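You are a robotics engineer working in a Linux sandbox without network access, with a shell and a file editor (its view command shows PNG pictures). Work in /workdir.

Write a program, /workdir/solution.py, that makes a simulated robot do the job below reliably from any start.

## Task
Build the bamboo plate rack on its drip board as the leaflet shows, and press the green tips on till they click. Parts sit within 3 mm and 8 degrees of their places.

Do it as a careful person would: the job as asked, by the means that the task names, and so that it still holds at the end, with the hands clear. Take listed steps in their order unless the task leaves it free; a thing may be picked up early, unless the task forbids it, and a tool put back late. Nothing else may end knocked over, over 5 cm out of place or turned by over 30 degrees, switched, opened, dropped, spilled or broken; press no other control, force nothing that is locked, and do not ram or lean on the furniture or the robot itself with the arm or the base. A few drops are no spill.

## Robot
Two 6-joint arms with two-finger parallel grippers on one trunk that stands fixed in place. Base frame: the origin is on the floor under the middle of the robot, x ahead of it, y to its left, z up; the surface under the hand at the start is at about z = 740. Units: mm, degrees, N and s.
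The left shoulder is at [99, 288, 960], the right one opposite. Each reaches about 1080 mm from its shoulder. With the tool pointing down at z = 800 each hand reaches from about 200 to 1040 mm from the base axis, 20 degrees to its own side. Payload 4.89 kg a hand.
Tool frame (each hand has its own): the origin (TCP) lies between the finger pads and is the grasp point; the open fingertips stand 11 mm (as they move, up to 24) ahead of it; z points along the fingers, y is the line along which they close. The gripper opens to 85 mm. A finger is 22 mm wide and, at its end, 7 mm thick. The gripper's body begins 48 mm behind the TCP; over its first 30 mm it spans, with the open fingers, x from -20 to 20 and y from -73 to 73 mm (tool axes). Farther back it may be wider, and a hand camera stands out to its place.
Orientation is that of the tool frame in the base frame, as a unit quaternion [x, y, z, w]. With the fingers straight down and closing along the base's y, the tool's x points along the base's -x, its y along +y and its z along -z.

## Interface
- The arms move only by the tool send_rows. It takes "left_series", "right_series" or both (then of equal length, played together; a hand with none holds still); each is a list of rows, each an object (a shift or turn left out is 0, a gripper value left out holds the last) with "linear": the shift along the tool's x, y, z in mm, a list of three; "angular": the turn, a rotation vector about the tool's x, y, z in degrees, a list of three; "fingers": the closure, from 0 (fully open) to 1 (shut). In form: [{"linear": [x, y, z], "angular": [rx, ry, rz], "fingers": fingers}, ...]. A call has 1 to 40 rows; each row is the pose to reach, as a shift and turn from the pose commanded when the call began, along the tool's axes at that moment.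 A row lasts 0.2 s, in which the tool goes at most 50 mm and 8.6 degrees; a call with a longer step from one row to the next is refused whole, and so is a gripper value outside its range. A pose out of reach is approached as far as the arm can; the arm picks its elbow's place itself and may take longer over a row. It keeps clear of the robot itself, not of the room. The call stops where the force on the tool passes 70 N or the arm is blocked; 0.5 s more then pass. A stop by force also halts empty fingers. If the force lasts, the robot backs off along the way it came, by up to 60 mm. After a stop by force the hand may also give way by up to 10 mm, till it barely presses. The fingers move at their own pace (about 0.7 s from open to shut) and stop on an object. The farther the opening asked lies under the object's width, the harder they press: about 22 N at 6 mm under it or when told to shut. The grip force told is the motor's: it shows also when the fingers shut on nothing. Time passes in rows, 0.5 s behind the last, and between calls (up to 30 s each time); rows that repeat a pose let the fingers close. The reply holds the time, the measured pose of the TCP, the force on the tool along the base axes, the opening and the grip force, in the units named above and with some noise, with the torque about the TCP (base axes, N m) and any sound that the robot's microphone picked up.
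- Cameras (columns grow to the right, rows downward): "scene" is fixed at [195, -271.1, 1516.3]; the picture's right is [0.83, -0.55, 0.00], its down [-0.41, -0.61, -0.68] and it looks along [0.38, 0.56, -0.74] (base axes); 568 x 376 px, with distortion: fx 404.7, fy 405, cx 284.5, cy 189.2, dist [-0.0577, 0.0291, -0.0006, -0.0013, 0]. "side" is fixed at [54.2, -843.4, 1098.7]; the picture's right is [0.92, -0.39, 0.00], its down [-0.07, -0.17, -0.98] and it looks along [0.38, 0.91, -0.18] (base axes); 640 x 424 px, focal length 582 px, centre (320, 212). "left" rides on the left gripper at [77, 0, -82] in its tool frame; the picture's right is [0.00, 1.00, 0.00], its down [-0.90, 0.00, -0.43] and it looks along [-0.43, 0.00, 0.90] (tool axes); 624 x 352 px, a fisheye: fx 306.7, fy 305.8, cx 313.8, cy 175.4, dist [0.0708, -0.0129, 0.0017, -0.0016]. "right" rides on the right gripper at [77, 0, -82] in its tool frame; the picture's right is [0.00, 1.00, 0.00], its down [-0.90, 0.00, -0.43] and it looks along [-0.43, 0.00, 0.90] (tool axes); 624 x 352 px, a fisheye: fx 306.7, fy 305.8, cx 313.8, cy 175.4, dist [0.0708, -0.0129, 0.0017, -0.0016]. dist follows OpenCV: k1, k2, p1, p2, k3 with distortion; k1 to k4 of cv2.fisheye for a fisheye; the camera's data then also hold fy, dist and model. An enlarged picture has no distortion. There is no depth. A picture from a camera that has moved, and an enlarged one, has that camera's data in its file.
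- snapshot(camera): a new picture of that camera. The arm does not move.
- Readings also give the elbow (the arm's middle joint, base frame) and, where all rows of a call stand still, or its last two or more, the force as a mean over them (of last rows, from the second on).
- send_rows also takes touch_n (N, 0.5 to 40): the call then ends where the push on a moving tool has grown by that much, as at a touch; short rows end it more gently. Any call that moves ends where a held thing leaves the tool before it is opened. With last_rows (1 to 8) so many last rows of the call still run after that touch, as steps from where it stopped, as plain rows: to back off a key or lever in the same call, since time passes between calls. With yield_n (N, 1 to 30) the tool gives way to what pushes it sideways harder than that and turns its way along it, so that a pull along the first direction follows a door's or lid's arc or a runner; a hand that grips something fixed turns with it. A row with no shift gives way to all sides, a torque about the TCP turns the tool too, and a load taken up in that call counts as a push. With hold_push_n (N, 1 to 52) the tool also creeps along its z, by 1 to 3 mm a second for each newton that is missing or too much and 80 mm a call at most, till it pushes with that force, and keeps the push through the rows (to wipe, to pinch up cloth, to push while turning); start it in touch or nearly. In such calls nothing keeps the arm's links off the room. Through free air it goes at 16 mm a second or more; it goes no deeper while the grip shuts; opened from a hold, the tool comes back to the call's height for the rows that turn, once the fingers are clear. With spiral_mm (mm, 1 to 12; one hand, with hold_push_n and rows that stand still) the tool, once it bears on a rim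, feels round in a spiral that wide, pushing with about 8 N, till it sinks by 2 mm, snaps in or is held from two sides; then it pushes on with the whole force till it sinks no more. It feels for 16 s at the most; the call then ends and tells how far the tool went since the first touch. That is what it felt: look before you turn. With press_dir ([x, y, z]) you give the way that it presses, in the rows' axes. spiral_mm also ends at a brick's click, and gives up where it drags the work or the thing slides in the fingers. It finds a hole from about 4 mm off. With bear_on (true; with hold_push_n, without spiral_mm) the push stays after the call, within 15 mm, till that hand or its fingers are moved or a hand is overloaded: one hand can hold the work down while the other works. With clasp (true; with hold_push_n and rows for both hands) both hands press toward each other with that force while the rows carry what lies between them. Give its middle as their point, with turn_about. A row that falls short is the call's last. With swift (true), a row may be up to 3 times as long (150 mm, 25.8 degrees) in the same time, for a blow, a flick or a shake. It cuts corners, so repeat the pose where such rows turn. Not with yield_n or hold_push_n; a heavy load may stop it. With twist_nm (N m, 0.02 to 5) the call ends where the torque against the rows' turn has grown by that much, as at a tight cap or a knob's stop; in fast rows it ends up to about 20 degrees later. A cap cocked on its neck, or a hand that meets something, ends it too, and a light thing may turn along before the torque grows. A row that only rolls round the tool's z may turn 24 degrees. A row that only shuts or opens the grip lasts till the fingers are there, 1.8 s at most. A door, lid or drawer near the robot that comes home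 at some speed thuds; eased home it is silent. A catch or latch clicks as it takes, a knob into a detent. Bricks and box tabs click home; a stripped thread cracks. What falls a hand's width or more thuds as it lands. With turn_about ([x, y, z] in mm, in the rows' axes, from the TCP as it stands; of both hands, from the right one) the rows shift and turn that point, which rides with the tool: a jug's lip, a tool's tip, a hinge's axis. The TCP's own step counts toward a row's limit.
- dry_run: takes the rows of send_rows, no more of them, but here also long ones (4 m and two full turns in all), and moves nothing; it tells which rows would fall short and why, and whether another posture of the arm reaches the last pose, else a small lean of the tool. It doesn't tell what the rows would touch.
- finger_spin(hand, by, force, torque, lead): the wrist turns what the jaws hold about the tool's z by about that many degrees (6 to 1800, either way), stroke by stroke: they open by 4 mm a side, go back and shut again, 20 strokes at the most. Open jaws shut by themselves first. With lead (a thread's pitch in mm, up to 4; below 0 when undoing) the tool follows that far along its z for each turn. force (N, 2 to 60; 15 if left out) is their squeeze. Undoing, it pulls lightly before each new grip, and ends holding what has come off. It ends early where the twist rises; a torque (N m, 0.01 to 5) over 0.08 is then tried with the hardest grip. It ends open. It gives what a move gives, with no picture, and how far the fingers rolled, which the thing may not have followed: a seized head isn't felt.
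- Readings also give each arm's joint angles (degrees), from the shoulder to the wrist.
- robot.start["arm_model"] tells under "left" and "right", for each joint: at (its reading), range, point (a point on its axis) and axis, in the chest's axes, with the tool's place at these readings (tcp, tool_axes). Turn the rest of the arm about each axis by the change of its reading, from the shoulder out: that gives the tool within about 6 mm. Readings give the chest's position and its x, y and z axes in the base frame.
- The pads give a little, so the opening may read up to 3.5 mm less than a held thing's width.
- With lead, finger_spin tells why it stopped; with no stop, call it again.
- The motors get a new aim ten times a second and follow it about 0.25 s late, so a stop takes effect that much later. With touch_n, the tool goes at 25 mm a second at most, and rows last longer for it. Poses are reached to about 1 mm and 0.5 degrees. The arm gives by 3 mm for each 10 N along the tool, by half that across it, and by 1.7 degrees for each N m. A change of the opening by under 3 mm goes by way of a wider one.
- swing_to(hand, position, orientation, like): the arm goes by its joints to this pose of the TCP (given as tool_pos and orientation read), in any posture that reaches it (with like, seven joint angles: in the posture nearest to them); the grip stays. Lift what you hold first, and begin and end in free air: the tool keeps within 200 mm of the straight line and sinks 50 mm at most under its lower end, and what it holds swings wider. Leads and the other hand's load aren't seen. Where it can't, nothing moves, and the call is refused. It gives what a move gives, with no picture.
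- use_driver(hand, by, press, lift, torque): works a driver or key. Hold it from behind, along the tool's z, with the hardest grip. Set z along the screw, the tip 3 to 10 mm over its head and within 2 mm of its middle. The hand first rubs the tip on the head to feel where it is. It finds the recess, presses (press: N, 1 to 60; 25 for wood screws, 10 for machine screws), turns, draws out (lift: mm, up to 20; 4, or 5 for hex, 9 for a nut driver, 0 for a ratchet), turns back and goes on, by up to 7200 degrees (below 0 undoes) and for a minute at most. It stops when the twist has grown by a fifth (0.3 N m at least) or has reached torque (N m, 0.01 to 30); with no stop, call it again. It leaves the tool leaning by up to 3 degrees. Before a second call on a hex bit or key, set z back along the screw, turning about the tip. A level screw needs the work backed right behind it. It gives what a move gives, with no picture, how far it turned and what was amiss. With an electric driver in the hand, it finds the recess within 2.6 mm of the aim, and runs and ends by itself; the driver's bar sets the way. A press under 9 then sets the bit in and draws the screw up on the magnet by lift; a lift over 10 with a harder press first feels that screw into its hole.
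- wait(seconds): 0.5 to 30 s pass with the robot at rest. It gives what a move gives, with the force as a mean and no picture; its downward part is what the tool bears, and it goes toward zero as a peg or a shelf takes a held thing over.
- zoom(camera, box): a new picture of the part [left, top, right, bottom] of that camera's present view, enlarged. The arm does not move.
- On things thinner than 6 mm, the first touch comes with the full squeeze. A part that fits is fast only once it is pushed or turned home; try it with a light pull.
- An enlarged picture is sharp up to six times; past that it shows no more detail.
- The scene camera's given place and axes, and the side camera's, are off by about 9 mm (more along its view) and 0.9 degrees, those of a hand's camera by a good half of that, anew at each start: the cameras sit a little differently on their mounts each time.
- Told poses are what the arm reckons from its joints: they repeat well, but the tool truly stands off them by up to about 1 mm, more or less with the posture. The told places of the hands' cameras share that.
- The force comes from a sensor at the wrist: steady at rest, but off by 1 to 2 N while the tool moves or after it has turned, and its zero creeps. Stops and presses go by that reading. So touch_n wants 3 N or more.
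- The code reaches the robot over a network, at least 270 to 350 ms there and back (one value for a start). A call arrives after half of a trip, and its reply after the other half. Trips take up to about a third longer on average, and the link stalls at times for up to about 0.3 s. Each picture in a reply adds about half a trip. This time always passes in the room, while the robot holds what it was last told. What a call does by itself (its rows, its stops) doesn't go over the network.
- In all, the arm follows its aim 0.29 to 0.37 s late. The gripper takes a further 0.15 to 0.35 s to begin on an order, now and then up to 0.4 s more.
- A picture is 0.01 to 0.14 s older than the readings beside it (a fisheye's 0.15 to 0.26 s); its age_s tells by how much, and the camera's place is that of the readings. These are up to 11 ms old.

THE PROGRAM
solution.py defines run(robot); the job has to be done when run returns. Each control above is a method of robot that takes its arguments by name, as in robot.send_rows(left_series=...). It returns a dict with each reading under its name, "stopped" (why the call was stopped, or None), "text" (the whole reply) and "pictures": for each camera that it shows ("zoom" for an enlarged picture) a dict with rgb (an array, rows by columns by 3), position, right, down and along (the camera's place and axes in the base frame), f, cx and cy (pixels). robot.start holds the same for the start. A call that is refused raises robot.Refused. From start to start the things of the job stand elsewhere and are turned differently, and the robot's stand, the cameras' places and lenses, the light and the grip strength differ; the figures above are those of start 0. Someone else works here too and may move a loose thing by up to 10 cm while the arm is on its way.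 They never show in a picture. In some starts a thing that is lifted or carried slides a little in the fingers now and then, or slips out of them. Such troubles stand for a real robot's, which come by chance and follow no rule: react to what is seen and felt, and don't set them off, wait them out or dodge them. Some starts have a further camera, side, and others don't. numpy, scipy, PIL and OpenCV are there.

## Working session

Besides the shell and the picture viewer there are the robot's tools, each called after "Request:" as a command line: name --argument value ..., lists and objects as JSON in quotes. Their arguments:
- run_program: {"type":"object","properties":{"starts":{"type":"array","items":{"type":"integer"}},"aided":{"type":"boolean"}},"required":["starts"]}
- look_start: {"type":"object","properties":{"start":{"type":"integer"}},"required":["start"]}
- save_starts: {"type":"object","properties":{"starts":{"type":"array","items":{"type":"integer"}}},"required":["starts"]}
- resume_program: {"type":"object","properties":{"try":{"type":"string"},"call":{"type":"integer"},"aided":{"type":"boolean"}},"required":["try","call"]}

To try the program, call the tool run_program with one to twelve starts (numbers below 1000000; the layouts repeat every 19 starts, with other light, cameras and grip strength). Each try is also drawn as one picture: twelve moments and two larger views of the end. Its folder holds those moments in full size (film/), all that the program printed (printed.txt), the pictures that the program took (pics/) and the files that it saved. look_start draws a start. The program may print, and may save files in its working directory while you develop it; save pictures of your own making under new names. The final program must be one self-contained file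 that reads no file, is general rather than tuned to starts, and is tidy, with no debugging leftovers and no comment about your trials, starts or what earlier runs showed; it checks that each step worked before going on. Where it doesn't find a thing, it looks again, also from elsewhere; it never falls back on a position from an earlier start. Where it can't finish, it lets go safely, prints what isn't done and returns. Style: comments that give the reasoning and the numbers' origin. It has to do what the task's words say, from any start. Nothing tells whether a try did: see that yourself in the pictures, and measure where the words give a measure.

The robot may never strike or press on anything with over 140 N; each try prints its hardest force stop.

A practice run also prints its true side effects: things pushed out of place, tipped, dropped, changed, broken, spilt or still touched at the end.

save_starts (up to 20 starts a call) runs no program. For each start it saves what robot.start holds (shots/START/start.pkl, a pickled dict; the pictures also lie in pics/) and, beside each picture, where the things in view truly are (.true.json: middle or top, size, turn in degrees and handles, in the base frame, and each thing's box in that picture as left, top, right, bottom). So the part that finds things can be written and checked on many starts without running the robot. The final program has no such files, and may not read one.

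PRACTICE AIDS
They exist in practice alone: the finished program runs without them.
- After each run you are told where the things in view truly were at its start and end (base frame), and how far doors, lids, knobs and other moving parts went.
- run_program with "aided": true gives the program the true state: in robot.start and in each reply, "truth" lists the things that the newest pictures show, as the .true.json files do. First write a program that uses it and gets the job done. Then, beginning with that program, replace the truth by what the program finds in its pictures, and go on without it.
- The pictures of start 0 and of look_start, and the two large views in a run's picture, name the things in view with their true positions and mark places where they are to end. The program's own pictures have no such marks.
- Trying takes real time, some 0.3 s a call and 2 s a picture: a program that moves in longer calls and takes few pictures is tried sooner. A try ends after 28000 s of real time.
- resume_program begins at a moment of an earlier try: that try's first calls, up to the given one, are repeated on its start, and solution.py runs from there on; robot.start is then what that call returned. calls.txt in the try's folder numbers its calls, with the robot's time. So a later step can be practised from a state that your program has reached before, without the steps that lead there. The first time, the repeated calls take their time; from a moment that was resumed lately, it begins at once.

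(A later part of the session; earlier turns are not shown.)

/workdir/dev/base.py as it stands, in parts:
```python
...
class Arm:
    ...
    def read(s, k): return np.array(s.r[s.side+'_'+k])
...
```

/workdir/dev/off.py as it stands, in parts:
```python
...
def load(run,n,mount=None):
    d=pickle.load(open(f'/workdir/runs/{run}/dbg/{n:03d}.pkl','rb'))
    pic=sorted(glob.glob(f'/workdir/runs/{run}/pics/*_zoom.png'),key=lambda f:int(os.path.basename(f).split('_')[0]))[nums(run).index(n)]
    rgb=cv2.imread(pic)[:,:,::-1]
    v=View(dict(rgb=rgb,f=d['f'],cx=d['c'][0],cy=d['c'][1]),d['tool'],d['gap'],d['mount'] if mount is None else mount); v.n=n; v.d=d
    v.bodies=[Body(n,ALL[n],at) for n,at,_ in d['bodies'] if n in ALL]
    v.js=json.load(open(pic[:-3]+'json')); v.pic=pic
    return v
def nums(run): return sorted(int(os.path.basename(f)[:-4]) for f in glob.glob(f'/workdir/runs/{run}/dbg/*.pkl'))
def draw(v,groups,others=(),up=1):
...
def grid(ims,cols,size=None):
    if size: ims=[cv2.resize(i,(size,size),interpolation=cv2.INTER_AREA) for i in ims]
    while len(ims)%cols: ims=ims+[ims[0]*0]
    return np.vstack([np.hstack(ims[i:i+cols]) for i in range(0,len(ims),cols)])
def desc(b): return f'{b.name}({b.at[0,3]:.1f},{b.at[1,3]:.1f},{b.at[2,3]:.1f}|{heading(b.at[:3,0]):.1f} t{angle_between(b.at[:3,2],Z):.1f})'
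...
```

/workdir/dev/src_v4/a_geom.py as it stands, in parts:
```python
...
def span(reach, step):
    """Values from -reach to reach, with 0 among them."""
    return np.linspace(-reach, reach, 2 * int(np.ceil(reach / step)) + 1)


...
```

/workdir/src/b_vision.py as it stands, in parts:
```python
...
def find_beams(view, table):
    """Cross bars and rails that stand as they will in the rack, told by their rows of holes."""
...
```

Request:
run_program --starts '[2015,2034,2012,2031,2000,2001,2002,2003,2004,2005]'

```text
start 2015: the program ran to its end; ended at 1045 s after 427 calls; force stops 0; side effects: none; picture: runs/022_start2015/film.png
truly, at the start (base frame, mm): drip board middle [743.0, 240.0, 750.0], turned -87.0 degrees; cross bar middle [760.0, 463.0, 750.0], turned 105.0 degrees; long rail middle [711.0, -68.0, 751.0], turned 172.0 degrees; cross bar middle [407.0, 407.0, 750.0], turned 171.0 degrees; long rail middle [602.0, 208.0, 751.0], turned -93.0 degrees; short peg middle [587.0, 38.0, 790.0], turned -92.0 degrees; short peg middle [586.0, -6.0, 790.0], turned -92.0 degrees; short peg middle [631.0, 36.0, 790.0], turned -92.0 degrees; short peg middle [630.0, -8.0, 790.0], turned -92.0 degrees; short peg middle [675.0, 34.0, 790.0], turned -92.0 degrees; short peg middle [674.0, -10.0, 790.0], turned -92.0 degrees; tall peg middle [719.0, 33.0, 808.0], turned -92.0 degrees; tall peg middle [718.0, -11.0, 808.0], turned -92.0 degrees; tall peg middle [763.0, 31.0, 808.0], turned -92.0 degrees; tall peg middle [762.0, -13.0, 808.0], turned -92.0 degrees; spoon pot middle [517.0, 341.0, 783.0], turned 177.0 degrees
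truly, at the end (base frame, mm): drip board middle [743.0, 240.0, 750.0], turned -87.0 degrees; cross bar middle [745.0, 200.0, 761.0], turned -177.0 degrees; long rail middle [700.0, 274.0, 762.0], turned -87.0 degrees; cross bar middle [738.0, 352.0, 761.0], turned -177.0 degrees; long rail middle [783.0, 279.0, 762.0], turned -87.0 degrees; short peg middle [782.0, 317.0, 799.0], turned -87.0 degrees; short peg middle [783.0, 279.0, 799.0], turned -87.0 degrees; short peg middle [785.0, 241.0, 799.0], turned -87.0 degrees; short peg middle [698.0, 312.0, 799.0], turned -87.0 degrees; short peg middle [700.0, 274.0, 799.0], turned -103.0 degrees; short peg middle [701.0, 236.0, 799.0], turned -132.0 degrees; tall peg middle [780.0, 354.0, 817.0], turned -87.0 degrees; tall peg middle [787.0, 203.0, 817.0], turned -87.0 degrees; tall peg middle [696.0, 350.0, 817.0], turned -87.0 degrees; tall peg middle [703.0, 198.0, 817.0], turned -87.0 degrees; spoon pot middle [748.0, 140.0, 793.0], turned 151.0 degrees
the cross bar is not where it was
The rack is built.
 real 1939s cpu 309s

start 2034: the program ran to its end; ended at 992 s after 432 calls; force stops 0; side effects: none; picture: runs/022_start2034/film.png
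truly, at the start (base frame, mm): drip board middle [743.0, 240.0, 750.0], turned -87.0 degrees; cross bar middle [760.0, 463.0, 750.0], turned 105.0 degrees; long rail middle [711.0, -68.0, 751.0], turned 172.0 degrees; cross bar middle [407.0, 407.0, 750.0], turned 171.0 degrees; long rail middle [602.0, 208.0, 751.0], turned -93.0 degrees; short peg middle [587.0, 38.0, 790.0], turned -92.0 degrees; short peg middle [586.0, -6.0, 790.0], turned -92.0 degrees; short peg middle [631.0, 36.0, 790.0], turned -92.0 degrees; short peg middle [630.0, -8.0, 790.0], turned -92.0 degrees; short peg middle [675.0, 34.0, 790.0], turned -92.0 degrees; short peg middle [674.0, -10.0, 790.0], turned -92.0 degrees; tall peg middle [719.0, 33.0, 808.0], turned -92.0 degrees; tall peg middle [718.0, -11.0, 808.0], turned -92.0 degrees; tall peg middle [763.0, 31.0, 808.0], turned -92.0 degrees; tall peg middle [762.0, -13.0, 808.0], turned -92.0 degrees; spoon pot middle [517.0, 341.0, 783.0], turned 177.0 degrees
truly, at the end (base frame, mm): drip board middle [743.0, 240.0, 750.0], turned -87.0 degrees; cross bar middle [745.0, 201.0, 761.0], turned -177.0 degrees; long rail middle [700.0, 274.0, 762.0], turned -87.0 degrees; cross bar middle [738.0, 352.0, 761.0], turned -177.0 degrees; long rail middle [784.0, 279.0, 762.0], turned -87.0 degrees; short peg middle [782.0, 317.0, 799.0], turned -87.0 degrees; short peg middle [784.0, 279.0, 799.0], turned -87.0 degrees; short peg middle [786.0, 241.0, 799.0], turned -88.0 degrees; short peg middle [698.0, 312.0, 799.0], turned -87.0 degrees; short peg middle [700.0, 275.0, 799.0], turned -117.0 degrees; short peg middle [701.0, 236.0, 799.0], turned -132.0 degrees; tall peg middle [780.0, 355.0, 817.0], turned -87.0 degrees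; tall peg middle [787.0, 202.0, 817.0], turned -88.0 degrees; tall peg middle [696.0, 350.0, 817.0], turned -88.0 degrees; tall peg middle [704.0, 198.0, 817.0], turned -87.0 degrees; spoon pot middle [748.0, 139.0, 793.0], turned 150.0 degrees
The rack is built.
 real 1897s cpu 254s

start 2012: the program ran to its end; ended at 875 s after 397 calls; force stops 0; side effects: none; picture: runs/022_start2012/film.png
truly, at the start (base frame, mm): drip board middle [701.0, 211.0, 750.0], turned -93.0 degrees; cross bar middle [681.0, 481.0, 750.0], turned -151.0 degrees; long rail middle [492.0, 322.0, 751.0], turned -95.0 degrees; cross bar middle [522.0, 482.0, 750.0], turned 25.0 degrees; long rail middle [560.0, 203.0, 751.0], turned -103.0 degrees; short peg middle [558.0, 31.0, 790.0], turned -93.0 degrees; short peg middle [556.0, -13.0, 790.0], turned -93.0 degrees; short peg middle [602.0, 29.0, 790.0], turned -93.0 degrees; short peg middle [600.0, -15.0, 790.0], turned -93.0 degrees; short peg middle [646.0, 27.0, 790.0], turned -93.0 degrees; short peg middle [644.0, -17.0, 790.0], turned -93.0 degrees; tall peg middle [690.0, 25.0, 808.0], turned -93.0 degrees; tall peg middle [688.0, -19.0, 808.0], turned -93.0 degrees; tall peg middle [734.0, 23.0, 808.0], turned -93.0 degrees; tall peg middle [732.0, -21.0, 808.0], turned -93.0 degrees; spoon pot middle [377.0, 182.0, 783.0], turned -67.0 degrees
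truly, at the end (base frame, mm): drip board middle [701.0, 211.0, 750.0], turned -93.0 degrees; cross bar middle [699.0, 171.0, 761.0], turned 177.0 degrees; long rail middle [661.0, 249.0, 762.0], turned -93.0 degrees; cross bar middle [706.0, 323.0, 761.0], turned -3.0 degrees; long rail middle [745.0, 245.0, 762.0], turned -93.0 degrees; short peg middle [746.0, 282.0, 799.0], turned -93.0 degrees; short peg middle [745.0, 244.0, 799.0], turned -93.0 degrees; short peg middle [743.0, 206.0, 799.0], turned -93.0 degrees; short peg middle [662.0, 286.0, 799.0], turned -93.0 degrees; short peg middle [660.0, 249.0, 799.0], turned -108.0 degrees; short peg middle [659.0, 211.0, 799.0], turned -123.0 degrees; tall peg middle [748.0, 321.0, 817.0], turned -93.0 degrees; tall peg middle [741.0, 169.0, 817.0], turned -93.0 degrees; tall peg middle [664.0, 325.0, 817.0], turned -93.0 degrees; tall peg middle [657.0, 173.0, 817.0], turned -94.0 degrees; spoon pot middle [696.0, 110.0, 793.0], turned -70.0 degrees
The rack is built.
 real 1514s cpu 153s

start 2031: the program ran to its end; ended at 852 s after 387 calls; force stops 0; side effects: none; picture: runs/022_start2031/film.png
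truly, at the start (base frame, mm): drip board middle [701.0, 211.0, 750.0], turned -93.0 degrees; cross bar middle [681.0, 481.0, 750.0], turned -151.0 degrees; long rail middle [492.0, 322.0, 751.0], turned -95.0 degrees; cross bar middle [522.0, 482.0, 750.0], turned 25.0 degrees; long rail middle [560.0, 203.0, 751.0], turned -103.0 degrees; short peg middle [558.0, 31.0, 790.0], turned -93.0 degrees; short peg middle [556.0, -13.0, 790.0], turned -93.0 degrees; short peg middle [602.0, 29.0, 790.0], turned -93.0 degrees; short peg middle [600.0, -15.0, 790.0], turned -93.0 degrees; short peg middle [646.0, 27.0, 790.0], turned -93.0 degrees; short peg middle [644.0, -17.0, 790.0], turned -93.0 degrees; tall peg middle [690.0, 25.0, 808.0], turned -93.0 degrees; tall peg middle [688.0, -19.0, 808.0], turned -93.0 degrees; tall peg middle [734.0, 23.0, 808.0], turned -93.0 degrees; tall peg middle [732.0, -21.0, 808.0], turned -93.0 degrees; spoon pot middle [377.0, 182.0, 783.0], turned -67.0 degrees
truly, at the end (base frame, mm): drip board middle [701.0, 211.0, 750.0], turned -93.0 degrees; cross bar middle [706.0, 323.0, 761.0], turned 177.0 degrees; long rail middle [660.0, 249.0, 762.0], turned -93.0 degrees; cross bar middle [699.0, 171.0, 761.0], turned -3.0 degrees; long rail middle [744.0, 245.0, 762.0], turned -93.0 degrees; short peg middle [746.0, 283.0, 799.0], turned -93.0 degrees; short peg middle [744.0, 245.0, 799.0], turned -92.0 degrees; short peg middle [742.0, 207.0, 799.0], turned -93.0 degrees; short peg middle [661.0, 287.0, 799.0], turned -93.0 degrees; short peg middle [660.0, 249.0, 799.0], turned -108.0 degrees; short peg middle [658.0, 211.0, 799.0], turned -48.0 degrees; tall peg middle [747.0, 321.0, 817.0], turned -93.0 degrees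; tall peg middle [740.0, 169.0, 817.0], turned -93.0 degrees; tall peg middle [663.0, 325.0, 817.0], turned -93.0 degrees; tall peg middle [656.0, 173.0, 817.0], turned -93.0 degrees; spoon pot middle [696.0, 111.0, 793.0], turned -70.0 degrees
The rack is built.
 real 1431s cpu 161s

start 2000: the program ran to its end; ended at 867 s after 403 calls; force stops 0; side effects: none; picture: runs/022_start2000/film.png
truly, at the start (base frame, mm): drip board middle [687.0, 263.0, 750.0], turned -94.0 degrees; cross bar middle [485.0, 441.0, 750.0], turned -54.0 degrees; long rail middle [436.0, -32.0, 751.0], turned 81.0 degrees; cross bar middle [747.0, 483.0, 750.0], turned 143.0 degrees; long rail middle [544.0, 247.0, 751.0], turned -90.0 degrees; short peg middle [569.0, 82.0, 790.0], turned -90.0 degrees; short peg middle [569.0, 38.0, 790.0], turned -90.0 degrees; short peg middle [613.0, 82.0, 790.0], turned -90.0 degrees; short peg middle [613.0, 38.0, 790.0], turned -90.0 degrees; short peg middle [657.0, 82.0, 790.0], turned -90.0 degrees; short peg middle [657.0, 38.0, 790.0], turned -90.0 degrees; tall peg middle [701.0, 82.0, 808.0], turned -90.0 degrees; tall peg middle [701.0, 38.0, 808.0], turned -90.0 degrees; tall peg middle [745.0, 82.0, 808.0], turned -90.0 degrees; tall peg middle [745.0, 38.0, 808.0], turned -90.0 degrees; spoon pot middle [465.0, 258.0, 783.0], turned -37.0 degrees
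truly, at the end (base frame, mm): drip board middle [687.0, 263.0, 750.0], turned -94.0 degrees; cross bar middle [695.0, 374.0, 761.0], turned -3.0 degrees; long rail middle [647.0, 301.0, 762.0], turned 86.0 degrees; cross bar middle [684.0, 223.0, 761.0], turned 177.0 degrees; long rail middle [731.0, 296.0, 762.0], turned -94.0 degrees; short peg middle [734.0, 334.0, 799.0], turned -94.0 degrees; short peg middle [732.0, 296.0, 799.0], turned -94.0 degrees; short peg middle [729.0, 258.0, 799.0], turned -94.0 degrees; short peg middle [650.0, 339.0, 799.0], turned -94.0 degrees; short peg middle [647.0, 301.0, 799.0], turned -109.0 degrees; short peg middle [645.0, 263.0, 799.0], turned -64.0 degrees; tall peg middle [737.0, 372.0, 817.0], turned -154.0 degrees; tall peg middle [726.0, 220.0, 817.0], turned -94.0 degrees; tall peg middle [653.0, 377.0, 817.0], turned -93.0 degrees; tall peg middle [642.0, 225.0, 817.0], turned -94.0 degrees; spoon pot middle [680.0, 162.0, 793.0], turned -11.0 degrees
The rack is built.
 real 1544s cpu 171s

start 2001: the program ran to its end; ended at 1494 s after 539 calls; force stops 0; side effects: none; picture: runs/022_start2001/film.png
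truly, at the start (base frame, mm): drip board middle [713.0, 264.0, 750.0], turned -89.0 degrees; cross bar middle [707.0, 437.0, 750.0], turned 7.0 degrees; long rail middle [559.0, 306.0, 751.0], turned -90.0 degrees; cross bar middle [915.0, 499.0, 750.0], turned 143.0 degrees; long rail middle [477.0, 372.0, 751.0], turned 101.0 degrees; short peg middle [638.0, 82.0, 790.0], turned -103.0 degrees; short peg middle [628.0, 39.0, 790.0], turned -103.0 degrees; short peg middle [680.0, 72.0, 790.0], turned -103.0 degrees; short peg middle [670.0, 29.0, 790.0], turned -103.0 degrees; short peg middle [723.0, 62.0, 790.0], turned -103.0 degrees; short peg middle [713.0, 19.0, 790.0], turned -103.0 degrees; tall peg middle [766.0, 52.0, 808.0], turned -103.0 degrees; tall peg middle [756.0, 9.0, 808.0], turned -103.0 degrees; tall peg middle [809.0, 42.0, 808.0], turned -103.0 degrees; tall peg middle [799.0, -1.0, 808.0], turned -103.0 degrees; spoon pot middle [618.0, 524.0, 783.0], turned 43.0 degrees
truly, at the end (base frame, mm): drip board middle [713.0, 264.0, 750.0], turned -89.0 degrees; cross bar middle [711.0, 376.0, 761.0], turned 1.0 degrees; long rail middle [755.0, 301.0, 762.0], turned -89.0 degrees; cross bar middle [714.0, 224.0, 761.0], turned -179.0 degrees; long rail middle [671.0, 299.0, 762.0], turned 91.0 degrees; short peg middle [754.0, 339.0, 799.0], turned -101.0 degrees; short peg middle [755.0, 301.0, 799.0], turned -103.0 degrees; short peg middle [756.0, 263.0, 799.0], turned -104.0 degrees; short peg middle [670.0, 337.0, 799.0], turned -104.0 degrees; short peg middle [671.0, 299.0, 799.0], turned -104.0 degrees; short peg middle [671.0, 261.0, 799.0], turned -176.0 degrees; tall peg middle [753.0, 377.0, 817.0], turned -104.0 degrees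; tall peg middle [756.0, 225.0, 817.0], turned -103.0 degrees; tall peg middle [669.0, 375.0, 817.0], turned -103.0 degrees; tall peg middle [732.0, 248.0, 772.0], turned -137.0 degrees; spoon pot middle [618.0, 524.0, 783.0], turned 43.0 degrees
stopped in row 11 (left hand): the held thing left the tool
stopped in row 1 (left hand): the held thing left the tool
stopped in row 15 (left hand): the held thing left the tool
the tall peg is out of the reach of the fingers
Stopped: a tall peg could not be set in
 real 3671s cpu 1569s

start 2002: the program ran to its end; ended at 248 s after 137 calls; force stops 0; side effects: none; picture: runs/022_start2002/film.png
truly, at the start (base frame, mm): drip board middle [747.0, 278.0, 750.0], turned -91.0 degrees; cross bar middle [632.0, 434.0, 750.0], turned -82.0 degrees; long rail middle [447.0, 357.0, 751.0], turned 125.0 degrees; cross bar middle [771.0, 472.0, 750.0], turned -10.0 degrees; long rail middle [515.0, 210.0, 751.0], turned -17.0 degrees; short peg middle [658.0, 79.0, 790.0], turned -85.0 degrees; short peg middle [661.0, 35.0, 790.0], turned -85.0 degrees; short peg middle [702.0, 83.0, 790.0], turned -85.0 degrees; short peg middle [705.0, 39.0, 790.0], turned -85.0 degrees; short peg middle [745.0, 87.0, 790.0], turned -85.0 degrees; short peg middle [749.0, 43.0, 790.0], turned -85.0 degrees; tall peg middle [789.0, 91.0, 808.0], turned -85.0 degrees; tall peg middle [793.0, 47.0, 808.0], turned -85.0 degrees; tall peg middle [833.0, 94.0, 808.0], turned -85.0 degrees; tall peg middle [837.0, 50.0, 808.0], turned -85.0 degrees; spoon pot middle [761.0, 577.0, 783.0], turned 4.0 degrees
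truly, at the end (base frame, mm): drip board middle [747.0, 278.0, 750.0], turned -91.0 degrees; cross bar middle [632.0, 434.0, 750.0], turned -82.0 degrees; long rail middle [447.0, 357.0, 751.0], turned 125.0 degrees; cross bar middle [771.0, 472.0, 750.0], turned -10.0 degrees; long rail middle [515.0, 210.0, 751.0], turned -17.0 degrees; short peg middle [658.0, 79.0, 790.0], turned -85.0 degrees; short peg middle [661.0, 35.0, 790.0], turned -85.0 degrees; short peg middle [702.0, 83.0, 790.0], turned -85.0 degrees; short peg middle [705.0, 39.0, 790.0], turned -85.0 degrees; short peg middle [745.0, 87.0, 790.0], turned -85.0 degrees; short peg middle [749.0, 43.0, 790.0], turned -85.0 degrees; tall peg middle [789.0, 91.0, 808.0], turned -85.0 degrees; tall peg middle [793.0, 47.0, 808.0], turned -85.0 degrees; tall peg middle [833.0, 94.0, 808.0], turned -85.0 degrees; tall peg middle [837.0, 50.0, 808.0], turned -85.0 degrees; spoon pot middle [761.0, 577.0, 783.0], turned 4.0 degrees
Stopped: the work place was not recognised
 real 338s cpu 22s

start 2003: the program ran to its end; ended at 1029 s after 448 calls; force stops 0; side effects: none; picture: runs/022_start2003/film.png
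truly, at the start (base frame, mm): drip board middle [670.0, 280.0, 750.0], turned -90.0 degrees; cross bar middle [705.0, 487.0, 750.0], turned -173.0 degrees; long rail middle [421.0, 283.0, 751.0], turned -47.0 degrees; cross bar middle [448.0, 519.0, 750.0], turned 159.0 degrees; long rail middle [533.0, 340.0, 751.0], turned -98.0 degrees; short peg middle [602.0, 102.0, 790.0], turned -91.0 degrees; short peg middle [601.0, 58.0, 790.0], turned -91.0 degrees; short peg middle [646.0, 101.0, 790.0], turned -91.0 degrees; short peg middle [645.0, 57.0, 790.0], turned -91.0 degrees; short peg middle [690.0, 100.0, 790.0], turned -91.0 degrees; short peg middle [689.0, 56.0, 790.0], turned -91.0 degrees; tall peg middle [734.0, 99.0, 808.0], turned -91.0 degrees; tall peg middle [733.0, 55.0, 808.0], turned -91.0 degrees; tall peg middle [778.0, 98.0, 808.0], turned -91.0 degrees; tall peg middle [777.0, 54.0, 808.0], turned -91.0 degrees; spoon pot middle [450.0, 431.0, 783.0], turned 38.0 degrees
truly, at the end (base frame, mm): drip board middle [670.0, 280.0, 750.0], turned -90.0 degrees; cross bar middle [670.0, 240.0, 761.0], turned 180.0 degrees; long rail middle [628.0, 316.0, 762.0], turned -90.0 degrees; cross bar middle [670.0, 392.0, 761.0], turned 180.0 degrees; long rail middle [712.0, 316.0, 762.0], turned -90.0 degrees; short peg middle [712.0, 354.0, 799.0], turned -90.0 degrees; short peg middle [712.0, 316.0, 799.0], turned -90.0 degrees; short peg middle [712.0, 277.0, 799.0], turned -90.0 degrees; short peg middle [628.0, 353.0, 799.0], turned -89.0 degrees; short peg middle [628.0, 315.0, 799.0], turned -105.0 degrees; short peg middle [628.0, 278.0, 799.0], turned -75.0 degrees; tall peg middle [712.0, 391.0, 817.0], turned -90.0 degrees; tall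 peg middle [712.0, 239.0, 817.0], turned -90.0 degrees; tall peg middle [628.0, 392.0, 817.0], turned -90.0 degrees; tall peg middle [628.0, 240.0, 817.0], turned -91.0 degrees; spoon pot middle [671.0, 179.0, 793.0], turned 53.0 degrees
the fingers missed the cross bar
stopped in row 1 (left hand): the held thing left the tool
The rack is built.
 real 1888s cpu 252s

start 2004: the program ran to its end; ended at 1094 s after 393 calls; force stops 0; side effects: none; picture: runs/022_start2004/film.png
truly, at the start (base frame, mm): drip board middle [713.0, 246.0, 750.0], turned -93.0 degrees; cross bar middle [695.0, 472.0, 750.0], turned -48.0 degrees; long rail middle [426.0, 436.0, 751.0], turned 74.0 degrees; cross bar middle [580.0, 466.0, 750.0], turned -83.0 degrees; long rail middle [557.0, 282.0, 751.0], turned -99.0 degrees; short peg middle [541.0, 66.0, 790.0], turned -103.0 degrees; short peg middle [531.0, 23.0, 790.0], turned -103.0 degrees; short peg middle [584.0, 56.0, 790.0], turned -103.0 degrees; short peg middle [574.0, 14.0, 790.0], turned -103.0 degrees; short peg middle [626.0, 47.0, 790.0], turned -103.0 degrees; short peg middle [617.0, 4.0, 790.0], turned -103.0 degrees; tall peg middle [669.0, 37.0, 808.0], turned -103.0 degrees; tall peg middle [659.0, -6.0, 808.0], turned -103.0 degrees; tall peg middle [712.0, 27.0, 808.0], turned -103.0 degrees; tall peg middle [702.0, -16.0, 808.0], turned -103.0 degrees; spoon pot middle [400.0, 175.0, 783.0], turned 165.0 degrees
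truly, at the end (base frame, mm): drip board middle [713.0, 246.0, 750.0], turned -93.0 degrees; cross bar middle [718.0, 358.0, 761.0], turned -3.0 degrees; long rail middle [673.0, 284.0, 762.0], turned 87.0 degrees; cross bar middle [711.0, 206.0, 761.0], turned -3.0 degrees; long rail middle [757.0, 280.0, 762.0], turned -93.0 degrees; short peg middle [759.0, 319.0, 799.0], turned -107.0 degrees; short peg middle [756.0, 280.0, 799.0], turned -107.0 degrees; short peg middle [755.0, 242.0, 799.0], turned -107.0 degrees; short peg middle [675.0, 322.0, 799.0], turned -107.0 degrees; short peg middle [722.0, 311.0, 757.0], turned 36.0 degrees; short peg middle [618.0, 59.0, 790.0], turned -112.0 degrees; tall peg middle [675.0, 85.0, 808.0], turned -111.0 degrees; tall peg middle [660.0, 44.0, 808.0], turned -111.0 degrees; tall peg middle [716.0, 70.0, 808.0], turned -111.0 degrees; tall peg middle [701.0, 28.0, 808.0], turned -112.0 degrees; spoon pot middle [400.0, 175.0, 783.0], turned 165.0 degrees
the hand fell short of its goal
the short peg slipped from the fingers
the short peg is out of the reach of the fingers
Stopped: a short peg could not be set in
 real 2611s cpu 831s

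start 2005: the program ran to its end; ended at 823 s after 380 calls; force stops 0; side effects: none; picture: runs/022_start2005/film.png
truly, at the start (base frame, mm): drip board middle [754.0, 209.0, 750.0], turned -90.0 degrees; cross bar middle [650.0, 385.0, 750.0], turned -90.0 degrees; long rail middle [495.0, 153.0, 751.0], turned -105.0 degrees; cross bar middle [786.0, 459.0, 750.0], turned 172.0 degrees; long rail middle [557.0, 271.0, 751.0], turned -89.0 degrees; short peg middle [669.0, 17.0, 790.0], turned -101.0 degrees; short peg middle [660.0, -26.0, 790.0], turned -101.0 degrees; short peg middle [712.0, 8.0, 790.0], turned -101.0 degrees; short peg middle [703.0, -35.0, 790.0], turned -101.0 degrees; short peg middle [755.0, 0.0, 790.0], turned -101.0 degrees; short peg middle [747.0, -43.0, 790.0], turned -101.0 degrees; tall peg middle [798.0, -9.0, 808.0], turned -101.0 degrees; tall peg middle [790.0, -52.0, 808.0], turned -101.0 degrees; tall peg middle [841.0, -17.0, 808.0], turned -101.0 degrees; tall peg middle [833.0, -60.0, 808.0], turned -101.0 degrees; spoon pot middle [462.0, 316.0, 783.0], turned -79.0 degrees
truly, at the end (base frame, mm): drip board middle [754.0, 209.0, 750.0], turned -90.0 degrees; cross bar middle [753.0, 321.0, 761.0], turned 0.0 degrees; long rail middle [711.0, 245.0, 762.0], turned -90.0 degrees; cross bar middle [754.0, 169.0, 761.0], turned 180.0 degrees; long rail middle [795.0, 245.0, 762.0], turned -90.0 degrees; short peg middle [795.0, 283.0, 799.0], turned -105.0 degrees; short peg middle [795.0, 245.0, 799.0], turned -104.0 degrees; short peg middle [795.0, 207.0, 799.0], turned -105.0 degrees; short peg middle [711.0, 283.0, 799.0], turned -104.0 degrees; short peg middle [712.0, 245.0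, 799.0], turned -104.0 degrees; short peg middle [712.0, 207.0, 799.0], turned -134.0 degrees; tall peg middle [795.0, 321.0, 817.0], turned -105.0 degrees; tall peg middle [796.0, 169.0, 817.0], turned -105.0 degrees; tall peg middle [711.0, 321.0, 817.0], turned -104.0 degrees; tall peg middle [712.0, 169.0, 817.0], turned -104.0 degrees; spoon pot middle [754.0, 108.0, 793.0], turned -108.0 degrees
The rack is built.
 real 1479s cpu 159s
```

```bash
cd /workdir
cut -c1-170 runs/022_start2002/log.txt | head -30; echo; grep -v "ok " /tmp/m1.txt /tmp/m2.txt | cut -c1-260; cat /tmp/m1.txt /tmp/m2.txt | wc -l; cat dev/lg.sh
```

```text
  . fit v4 mat(665.3,279.9,740.0|0.4 t0.0) x1 agree 0.51 moved [-3.37 -3.09  0.  ] [0.   0.   0.37]
  . fit v4 leaflet(870.1,288.1,742.0|0.3 t60.0) x1 agree 0.78 moved [-1.47 -4.62  0.  ] [ 0.   -0.   -0.07]
  . room True ('wall', np.float64(305.0))
  . calib False [ 0. -0.  0.] [0. 0. 0.] table 740.0
  . fit v49 mat(666.1,281.9,740.0|0.3 t0.0) x1 agree 0.49 moved [-2.12 -2.5   0.  ] [0.   0.   0.33]
  . fit v49 leaflet(869.6,311.7,742.0|0.2 t60.0) x1 agree 0.65 moved [-0.81  2.12  0.  ] [ 0.    0.   -0.17]
  . room True ('wall', np.float64(305.0))
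  . calib False [ 0. -0.  0.] [0. 0. 0.] table 740.0
  . fit v94 mat(667.1,280.8,740.0|0.3 t0.0) x1 agree 0.49 moved [-0.36 -3.23  0.  ] [0.   0.   0.31]
  . fit v94 leaflet(869.1,286.3,742.0|0.1 t60.0) x1 agree 0.95 moved [-1.62 -5.11  0.  ] [-0.   -0.   -0.17]
  . room True ('wall', np.float64(305.0))
  . calib False [ 0. -0.  0.] [0. 0. 0.] table 740.0
Stopped: the work place was not recognised
Not set in: 2 x cross bar, 2 x long rail, 6 x short peg, 4 x tall peg, 4 x tip, 1 x spoon pot

/tmp/m1.txt:14 FAIL reach cross bar cross bar[248. 261.]|-25 mat[623. 330.] board[69. 14.]|-84 51s {'out of reach': 1}
/tmp/m1.txt:15 FAIL reach cross bar cross bar[238. 244.]|133 mat[722. 330.] board[32. 10.]|-93 37s {'out of reach': 1}
/tmp/m1.txt:33 FAIL reach long rail long rail[  69. -290.]|9 mat[722. 280.] board[41. 11.]|95 194s {'out of reach': 1}
/tmp/m2.txt:60 FAIL reach cross bar cross bar[250. 203.]|9 mat[623. 229.] board[39.  1.]|-99 193s {'out of reach': 1}
72
#!/bin/bash
# lg.sh run [from pattern]  : condensed log
grep -v -e '^  \. fit' -e '^  \. c[0-9]' -e 'in hand moved' -e '^  \. home' -e '^  \. short' runs/$1/log.txt | cut -c1-190
```

```bash
cd /workdir && grep -n -B12 -A8 "fell short" runs/022_start2004/log.txt | cut -c1-230; echo ......; grep -n -B9 -A5 "slipped from" runs/022_start2004/log.txt | cut -c1-230; echo ......; grep -n -B3 -A4 "^Trying again: stopped" runs/022_start2001/log.txt | cut -c1-200
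```

```text
162-  . fit v193 short peg(637.0,287.0,770.9|-16.1 t19.7) x1 agree 0.51 moved [ 0.2  -0.   -0.14] [-0.13 -1.14 -0.05]
163-  . fit v193 short peg(640.6,283.6,800.4|-16.9 t14.1) x1 agree 0.53 moved [ 0.28 -0.09 -0.52] [0.08 0.79 0.03]
164-  . fit v193 short peg(640.2,283.6,774.7|-16.7 t15.5) x1 agree 0.29 moved [ 0.52 -0.   -0.27] [-0.11 -0.66 -0.03]
165-  . fit v193 short peg(637.9,286.0,768.8|-16.4 t17.8) x1 agree 0.39 moved [-0.14  0.01  0.35] [-0.11 -1.64 -0.05]
166-  . fit v193 short peg(643.5,280.3,779.6|-17.2 t11.3) x1 agree 0.31 moved [ 0.47 -0.03 -0.34] [0.01 1.06 0.  ]
167-  . fit v193 short peg(642.6,281.1,775.6|-17.1 t12.7) x1 agree 0.27 moved [ 0.56 -0.02 -0.11] [-0.04  0.95 -0.01]
168-  . fit v193 short peg(639.3,284.9,799.8|-16.8 t14.8) x1 agree 0.42 moved [ 1.15 -0.11 -0.92] [0.02 1.32 0.02]
169-  . fit v193 short peg(640.9,283.2,803.2|-17.0 t13.8) x1 agree 0.42 moved [ 0.31 -0.04 -0.28] [ 0.08 -0.17  0.03]
170-  . in hand moved [-6.8  -0.08 -6.43] [  0.09 -14.21   0.02] foot [-21.22  -0.17  -8.28]
171-  . fit v193 board(713.0,246.7,739.6|-92.7 t0.0) x10 agree 0.88 moved [0.13 0.36 0.  ] [0.   0.   0.02]
172-  . fit v193 long rail(673.1,284.6,750.4|-92.7 t0.0) x1 agree 1.00 moved [-0.01  0.06  0.  ] [0.   0.   0.01]
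173-  . home [676.69 280.49 824.17] yaw 132.33 seat short peg(673.1,284.6,758.4|-92.7 t0.0)
174:Trying again: the hand fell short of its goal
175-  . fit v199 short peg(668.4,289.9,788.9|-16.6 t14.1) x1 agree 0.29 moved [-0.08 -0.27 -0.09] [ 0.1  0.  -0. ]
176-  . fit v199 short peg(673.9,283.7,767.9|-17.2 t5.7) x1 agree 0.37 moved [ 0.3  -0.04  0.05] [ 0.01  0.31 -0.01]
177-  . fit v199 short peg(673.6,284.0,767.1|-17.3 t4.4) x1 agree 0.39 moved [-0.03 -0.05 -0.08] [ 0.02  0.27 -0.01]
178-  . fit v199 short peg(673.8,283.7,773.3|-16.9 t11.3) x1 agree 0.52 moved [ 0.06 -0.02  0.11] [ 0.06 -0.34  0.  ]
179-  . fit v199 short peg(673.7,283.9,773.0|-17.2 t6.6) x1 agree 0.37 moved [-0.61  0.03 -0.18] [0.09 0.02 0.02]
180-  . fit v199 short peg(673.1,284.6,765.9|-17.3 t2.1) x1 agree 0.27 moved [ 0.66 -0.11  0.14] [ 0.02 -0.75 -0.03]
181-  . fit v199 short peg(674.2,283.7,769.6|-15.8 t20.4) x1 agree 0.35 moved [-0.05 -0.19  0.04] [0.09 0.05 0.01]
182-  . fit v199 short peg(675.7,281.5,788.9|-14.8 t25.5) x1 agree 0.40 moved [ 0.15 -0.07  0.77] [-0.05 -1.11  0.01]
......
185-  . fit v199 board(712.8,246.5,739.6|-92.8 t0.0) x10 agree 0.94 moved [-0.1  -0.06  0.  ] [ 0.    0.   -0.19]
186-  . fit v199 long rail(673.2,284.6,750.4|-92.7 t0.0) x1 agree 0.97 moved [-0.07  0.19  0.  ] [0.   0.   0.14]
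187-  . home [667.66 290.61 845.87] yaw 132.26 seat short peg(673.2,284.6,758.4|-92.7 t0.0)
188-  . c203 t431.2 n14 {'touch_n': 7} p [666.6, 290.1, 861.1] y132.10 F [-0.7, 0.6, 1.1] gap 11.5 stopped in row 4 (left hand): TOUCH
189-  . c208 t440.0 n14 {'touch_n': 7} p [668.2, 291.0, 860.7] y131.95 F [-0.5, 0.8, 0.5] gap 11.5 stopped in row 5 (left hand): TOUCH
190-  . c212 t446.9 n14 {'touch_n': 7} p [665.7, 292.1, 859.8] y132.46 F [0.4, 0.7, -0.2] gap 11.5 stopped in row 5 (left hand): TOUCH
191-  . c216 t453.9 n14 {'touch_n': 7} p [669.3, 289.5, 859.1] y132.46 F [-0.1, -0.2, 0.2] gap 11.5 stopped in row 6 (left hand): TOUCH
192-  . c219 t459.0 n14 {'touch_n': 7} p [666.6, 289.7, 858.8] y132.31 F [-0.3, -0.3, 0.5] gap 11.5 stopped in row 6 (left hand): TOUCH
193-  . c222 t466.0 n14 {'touch_n': 7} p [668.7, 291.3, 839.4] y132.20 F [0.1, 0.2, 0.7] gap 0.0 stopped in row 14 (left hand): the held thing left the tool; the commanded pose is now the measured one
194:Trying again: the short peg slipped from the fingers
195-  . hunt ('short peg', [array([674.21, 285.4 , 791.96])]) call 224
196-  . examine short peg [722.4, 310.9, 754.6] call 236 short peg(745.2,278.3,756.7|-144.0 t90.0)
197-  . plan NONE short peg(745.2,278.3,756.7|-144.0 t90.0)
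198-  . stroke short peg(745.2,278.3,756.7|-144.0 t90.0) None
199-Trying again: the short peg is out of the reach of the fingers
......
166-  . c218 t458.2 n9 {'touch_n': 5} p [714.9, 20.4, 820.8] y-13.21 F [0.4, 0.4, -0.3] gap 23.5 
167-  . c219 t459.8 n1  p [715.0, 20.4, 821.1] y-13.21 F [0.2, 0.2, 0.1] gap 12.1 
168-  . c221 t465.1 n11  p [689.5, 280.0, 864.2] y-43.79 F [1.4, 1.7, -1.5] gap 0.0 stopped in row 11 (left hand): the held thing left the tool; the commanded pose is now the measured one
169:Trying again: stopped in row 11 (left hand): the held thing left the tool; the commanded pose is now the measured one
170-  . hunt ('short peg', [array([689.45, 280.11, 833.39])]) call 223
171-  . examine short peg [701.6, 254.6, 755.3] call 235 short peg(699.4,204.1,796.5|62.4 t121.5)
172-  . plan short peg(699.4,204.1,796.5|62.4 t121.5) w12 cost 98 yaw 90 lean [-20.   0.] at [20.1 -5.4  8. ] to short peg(489.9,371.1,746.3|-150.0 t90.0)
173-  . fit v238 short peg(699.4,204.0,796.5|62.3 t121.5) x1 agree 0.92 moved [-0.03 -0.07  0.  ] [ 0.   -0.   -0.04]
174-  . c240 t514.0 n6 {'touch_n': 5} p [699.6, 221.5, 810.0] y89.59 F [0.3, 0.2, -0.3] gap 17.2 
175-  . c241 t515.5 n1  p [699.7, 221.5, 810.1] y89.59 F [0.4, 0.3, 0.0] gap 11.7 
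176-  . c243 t518.5 n32  p [699.4, 221.7, 840.0] y89.59 F [0.4, 0.1, -0.5] gap 0.0 stopped in row 1 (left hand): the held thing left the tool; the commanded pose is now the measured one
177:Trying again: stopped in row 1 (left hand): the held thing left the tool; the commanded pose is now the measured one
178-  . hunt ('short peg', [array([699.41, 238.2 , 805.79])]) call 245
179-  . examine short peg [699.5, 256.6, 755.3] call 257 short peg(699.4,206.7,792.5|85.8 t117.9)
180-  . plan short peg(699.4,206.7,792.5|85.8 t117.9) w12 cost 116 yaw 93 lean [-29. -15.] at [22.1 -6.7 12. ] to short peg(489.9,371.1,746.3|-150.0 t90.0)
181-  . fit v261 short peg(699.4,206.5,792.5|85.8 t117.9) x1 agree 0.97 moved [-0.01 -0.17  0.  ] [ 0.   -0.   -0.02]
--
283-  . c351 t789.3 n10 {'touch_n': 5} p [798.9, -0.2, 858.7] y16.80 F [0.2, 0.0, 0.5] gap 23.5 
284-  . c352 t790.9 n1  p [798.9, -0.2, 859.0] y16.80 F [0.1, -0.2, 0.5] gap 12.1 
285-  . c354 t796.5 n15  p [693.5, 255.7, 911.3] y15.87 F [0.0, 0.0, -0.4] gap 0.0 stopped in row 15 (left hand): the held thing left the tool; the commanded pose is now the measured one
286:Trying again: stopped in row 15 (left hand): the held thing left the tool; the commanded pose is now the measured one
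287-  . hunt ('tall peg', [array([694.73, 256.12, 860.4 ])]) call 356
288-  . examine tall peg [726.1, 271.8, 755.3] call 368 tall peg(759.2,194.0,791.2|85.8 t106.5)
289-  . plan NONE tall peg(759.2,194.0,791.2|85.8 t106.5)
290-  . stroke tall peg(759.2,194.0,791.2|85.8 t106.5) None
```

```bash
cd /workdir && sed -n 150,162p runs/022_start2004/log.txt | cut -c1-200; sed -n 183,184p runs/022_start2004/log.txt | cut -c1-200; grep -n "" runs/022_start2004/calls.txt | sed -n 186,200p | cut -c1-200; python3 - <<'EOF'
exec(open('/workdir/dev/off.py').read())
r='022_start2004'
print(nums(r)[40:60])
ims=[draw(load(r,n),[]) for n in (186,193,199,233)]+[draw(load('022_start2001',n),[]) for n in (362,368)]
cv2.imwrite('/tmp/c.png',grid(ims,3,480))
EOF
```

```text
  . home [674.53 322.02 828.46] yaw 87.29 seat short peg(674.8,321.9,758.4|-92.7 t0.0)
  . c179 t382.7 n14 {'touch_n': 7} p [674.7, 321.9, 828.5] y87.25 F [-0.1, -0.1, 0.5] gap 12.0 stopped in row 14 (left hand): TOUCH
  . short 0.0
  . c180 t384.2 n1  p [674.7, 321.9, 828.5] y87.25 F [0.0, -0.6, -0.6] gap 24.8 
  . fit v183 board(712.9,246.3,739.6|-92.7 t0.0) x10 agree 0.70 moved [-0.09  0.29  0.  ] [ 0.    0.   -0.01]
  . fit v183 short peg(674.8,322.0,758.4|-92.7 t0.2) x1 agree 0.93 moved [ 0.16  0.09 -0.  ] [ 0.11 -0.16 -0.  ]
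== short peg call 183 t=387.0
  . plan short peg(626.0,46.7,749.6|-13.0 t0.0) w12 cost 0 yaw 137 lean [ 0. -0.] at [ 0. -0. 71.] to seat
  . fit v186 short peg(625.5,46.7,749.6|-13.0 t0.0) x1 agree 1.00 moved [ 0.11 -0.05  0.  ] [ 0.  0. -0.]
  . c188 t399.0 n9 {'touch_n': 5} p [625.6, 46.5, 820.4] y137.08 F [0.6, 0.3, 0.3] gap 24.8 
  . c189 t400.7 n1  p [625.6, 46.5, 820.3] y137.08 F [0.6, -0.2, 0.2] gap 12.0 
  . fit v193 short peg(655.0,267.9,792.2|-17.7 t0.2) x1 agree 0.27 moved [ 0.04 -0.12 -0.05] [ 0.13  0.03 -0.  ]
  . fit v193 short peg(637.0,287.0,770.9|-16.1 t19.7) x1 agree 0.51 moved [ 0.2  -0.   -0.14] [-0.13 -1.14 -0.05]
  . fit v199 short peg(676.1,281.1,792.1|-14.7 t25.9) x1 agree 0.32 moved [ 0.07 -0.06  0.81] [ 0.01 -0.72 -0.  ]
  . in hand moved [14.89  0.04 22.11] [-0.03 11.37 -0.02] foot [25.26  0.08 25.35]
186:186 394.5 s zoom
187:187 396.2 s send_rows
188:188 399.0 s send_rows
189:189 400.7 s send_rows
190:190 402.3 s send_rows
191:191 405.2 s send_rows
192:192 406.5 s wait
193:193 406.7 s zoom
194:194 413.2 s send_rows
195:195 414.5 s wait
196:196 416.0 s send_rows
197:197 417.9 s send_rows
198:198 419.2 s wait
199:199 419.5 s zoom
200:200 425.8 s send_rows
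[230, 233, 236, 241, 244, 247, 250, 255, 258, 261, 264, 269, 272, 275, 278, 283, 286, 289, 292, 297]
```

View /tmp/c.png

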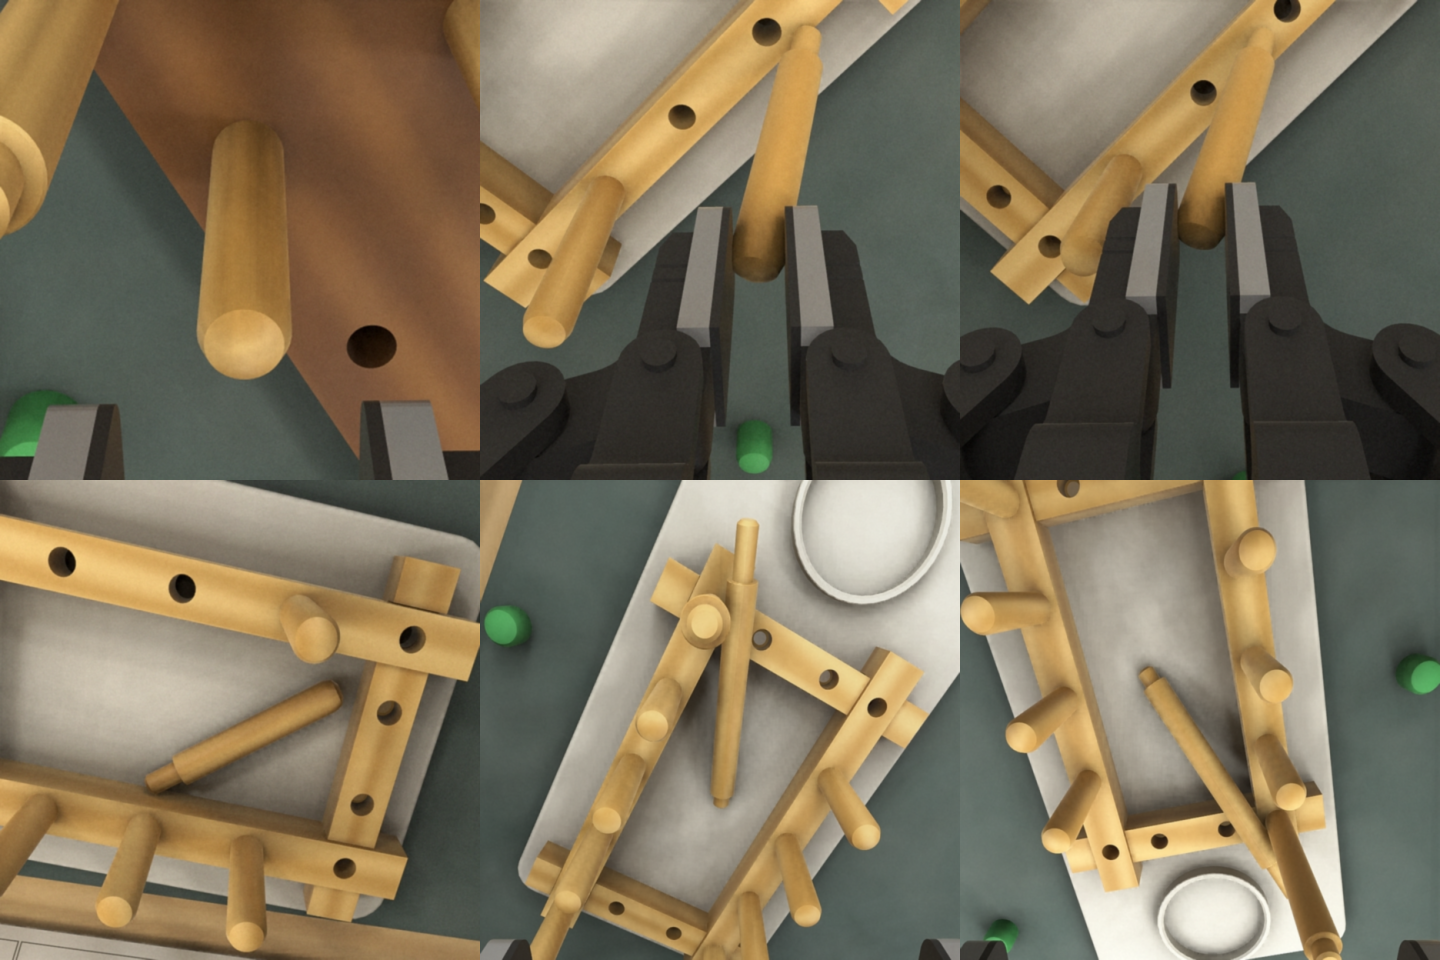

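```bash
cd /workdir && cat > dev/t32.py <<'EOF'
import re,glob,collections,numpy as np
D=collections.defaultdict(list)
for f in sorted(glob.glob('/workdir/runs/02*/log.txt')+glob.glob('/workdir/runs/01[79]*/log.txt')):
    L=open(f).read().split('\n')
    for i,l in enumerate(L):
        if l.startswith('  . in hand moved'):
            j=i-1; A=[]
            while (m:=re.match(r'  \. fit v(\d+) (\w+ ?\w*)\(.* x1 agree ([\d.]+)',L[j])): A.append(float(m[3])); j-=1; name=m[2]; v=m[1]
            if not A: continue
            n=[float(x) for x in re.findall(r'-?\d+\.\d*(?:e-?\d+)?',l)]
            big=max(abs(n[0]),abs(n[2]),abs(n[4]))>3
            if big or max(A)<.62: print(f[14:17],f[23:27],'v'+v,name,'first',A[-1],'best',max(A),n[0],n[2],n[4])
            if not big: D[name].append(A[-1])
for k,v in D.items(): print(k,len(v),np.percentile(v,[0,2,10,50]).round(2))
EOF
python3 dev/t32.py; python3 - <<'EOF'
exec(open('/workdir/dev/off.py').read())
r='022_start2002'
print(nums(r))
ims=[]
for n in nums(r)[:12]:
    v=load(r,n); bs=max((find_beams(v,740+up) for up in span(18,6)),key=len); print(n,[desc(b) for b in bs]); ims.append(draw(v,[[b] for b in bs]))
cv2.imwrite('/tmp/c.png',grid([cv2.resize(i,(380,380),interpolation=cv2.INTER_AREA) for i in ims[:8]],4))
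EOF
```

```text
017 140/ v393 spoon pot first 0.78 best 0.88 -0.02 0.95 3.03
019 160/ v52 cross bar first 0.17 best 0.75 5.0 12.88 -23.13
019 165/ v61 cross bar first 0.24 best 0.93 -0.57 8.4 0.7
020 171/ v60 cross bar first 0.25 best 0.62 -4.96 9.85 -0.14
020 171/ v440 tall peg first 0.28 best 0.46 4.92 -5.24 -14.78
020 174/ v173 short peg first 0.41 best 0.58 3.86 12.81 -10.65
020 174/ v494 tip first 0.32 best 0.53 1.38 8.64 -9.7
020 174/ v531 tip first 0.3 best 0.54 4.39 -2.19 -9.49
020 176/ v62 cross bar first 0.08 best 1.0 10.61 -6.53 1.92
020 176/ v357 short peg first 0.35 best 0.72 5.08 1.58 -5.65
020 176/ v625 spoon pot first 0.23 best 0.91 -15.81 10.16 -0.49
020 178/ v1029 tip first 0.63 best 0.76 2.67 -1.3 -5.33
020 178/ v1072 tip first 0.68 best 0.75 -2.72 1.02 5.52
020 178/ v1127 tip first 0.63 best 0.81 2.88 -2.12 -4.69
020 180/ v306 tall peg first 0.35 best 0.66 3.01 16.75 -1.48
020 180/ v465 tall peg first 0.4 best 0.82 -0.29 0.34 -8.04
020 180/ v500 tall peg first 0.37 best 0.56 0.96 -1.96 0.11
020 180/ v544 tall peg first 0.56 best 0.77 -3.12 -7.83 -0.19
020 180/ v716 spoon pot first 0.15 best 0.76 -3.04 13.25 -0.12
020 184/ v584 spoon pot first 0.3 best 0.88 2.26 5.69 -0.61
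020 186/ v324 short peg first 0.38 best 0.8 7.89 13.52 -1.78
020 186/ v360 short peg first 0.49 best 0.86 -0.56 0.03 -7.53
020 186/ v399 short peg first 0.19 best 0.54 4.06 -12.79 -6.91
020 186/ v1016 spoon pot first 0.31 best 0.84 0.34 11.4 -0.5
021 187/ v120 cross bar first 0.62 best 0.93 -3.71 2.21 0.24
022 2004 v193 short peg first 0.27 best 0.53 -6.8 -6.43 -14.21
022 2004 v199 short peg first 0.29 best 0.52 14.89 22.11 11.37
022 2012 v326 tip first 0.31 best 0.75 -1.8 -1.21 9.63
cross bar 87 [0.8  0.87 0.92 0.98]
long rail 105 [0.57 0.84 0.9  1.  ]
short peg 194 [0.66 0.72 0.77 0.86]
tall peg 142 [0.33 0.37 0.49 0.82]
tip 128 [0.64 0.68 0.79 0.89]
spoon pot 28 [0.65 0.65 0.76 0.89]
[4, 7, 10, 13, 16, 19, 22, 25, 28, 31, 34, 37, 40, 43, 46, 49, 52, 55, 58, 61, 64, 67, 70, 73, 76, 79, 82, 85, 88, 91, 94, 97, 100, 103, 106, 109, 112, 115, 118, 121, 124, 127, 130, 133, 136]
4 ['cross bar(625.3,448.6,722.0|97.9 t0.0)']
7 ['cross bar(777.4,487.7,728.0|169.4 t0.0)', 'cross bar(629.9,445.7,728.0|97.5 t0.0)']
10 ['cross bar(641.7,439.4,728.0|97.4 t0.0)']
13 ['long rail(514.1,216.4,740.0|163.4 t0.0)']
16 []
19 ['long rail(513.4,210.5,740.0|163.6 t0.0)']
22 ['long rail(514.5,213.4,740.0|163.7 t0.0)']
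25 []
28 []
31 []
34 []
37 []
```

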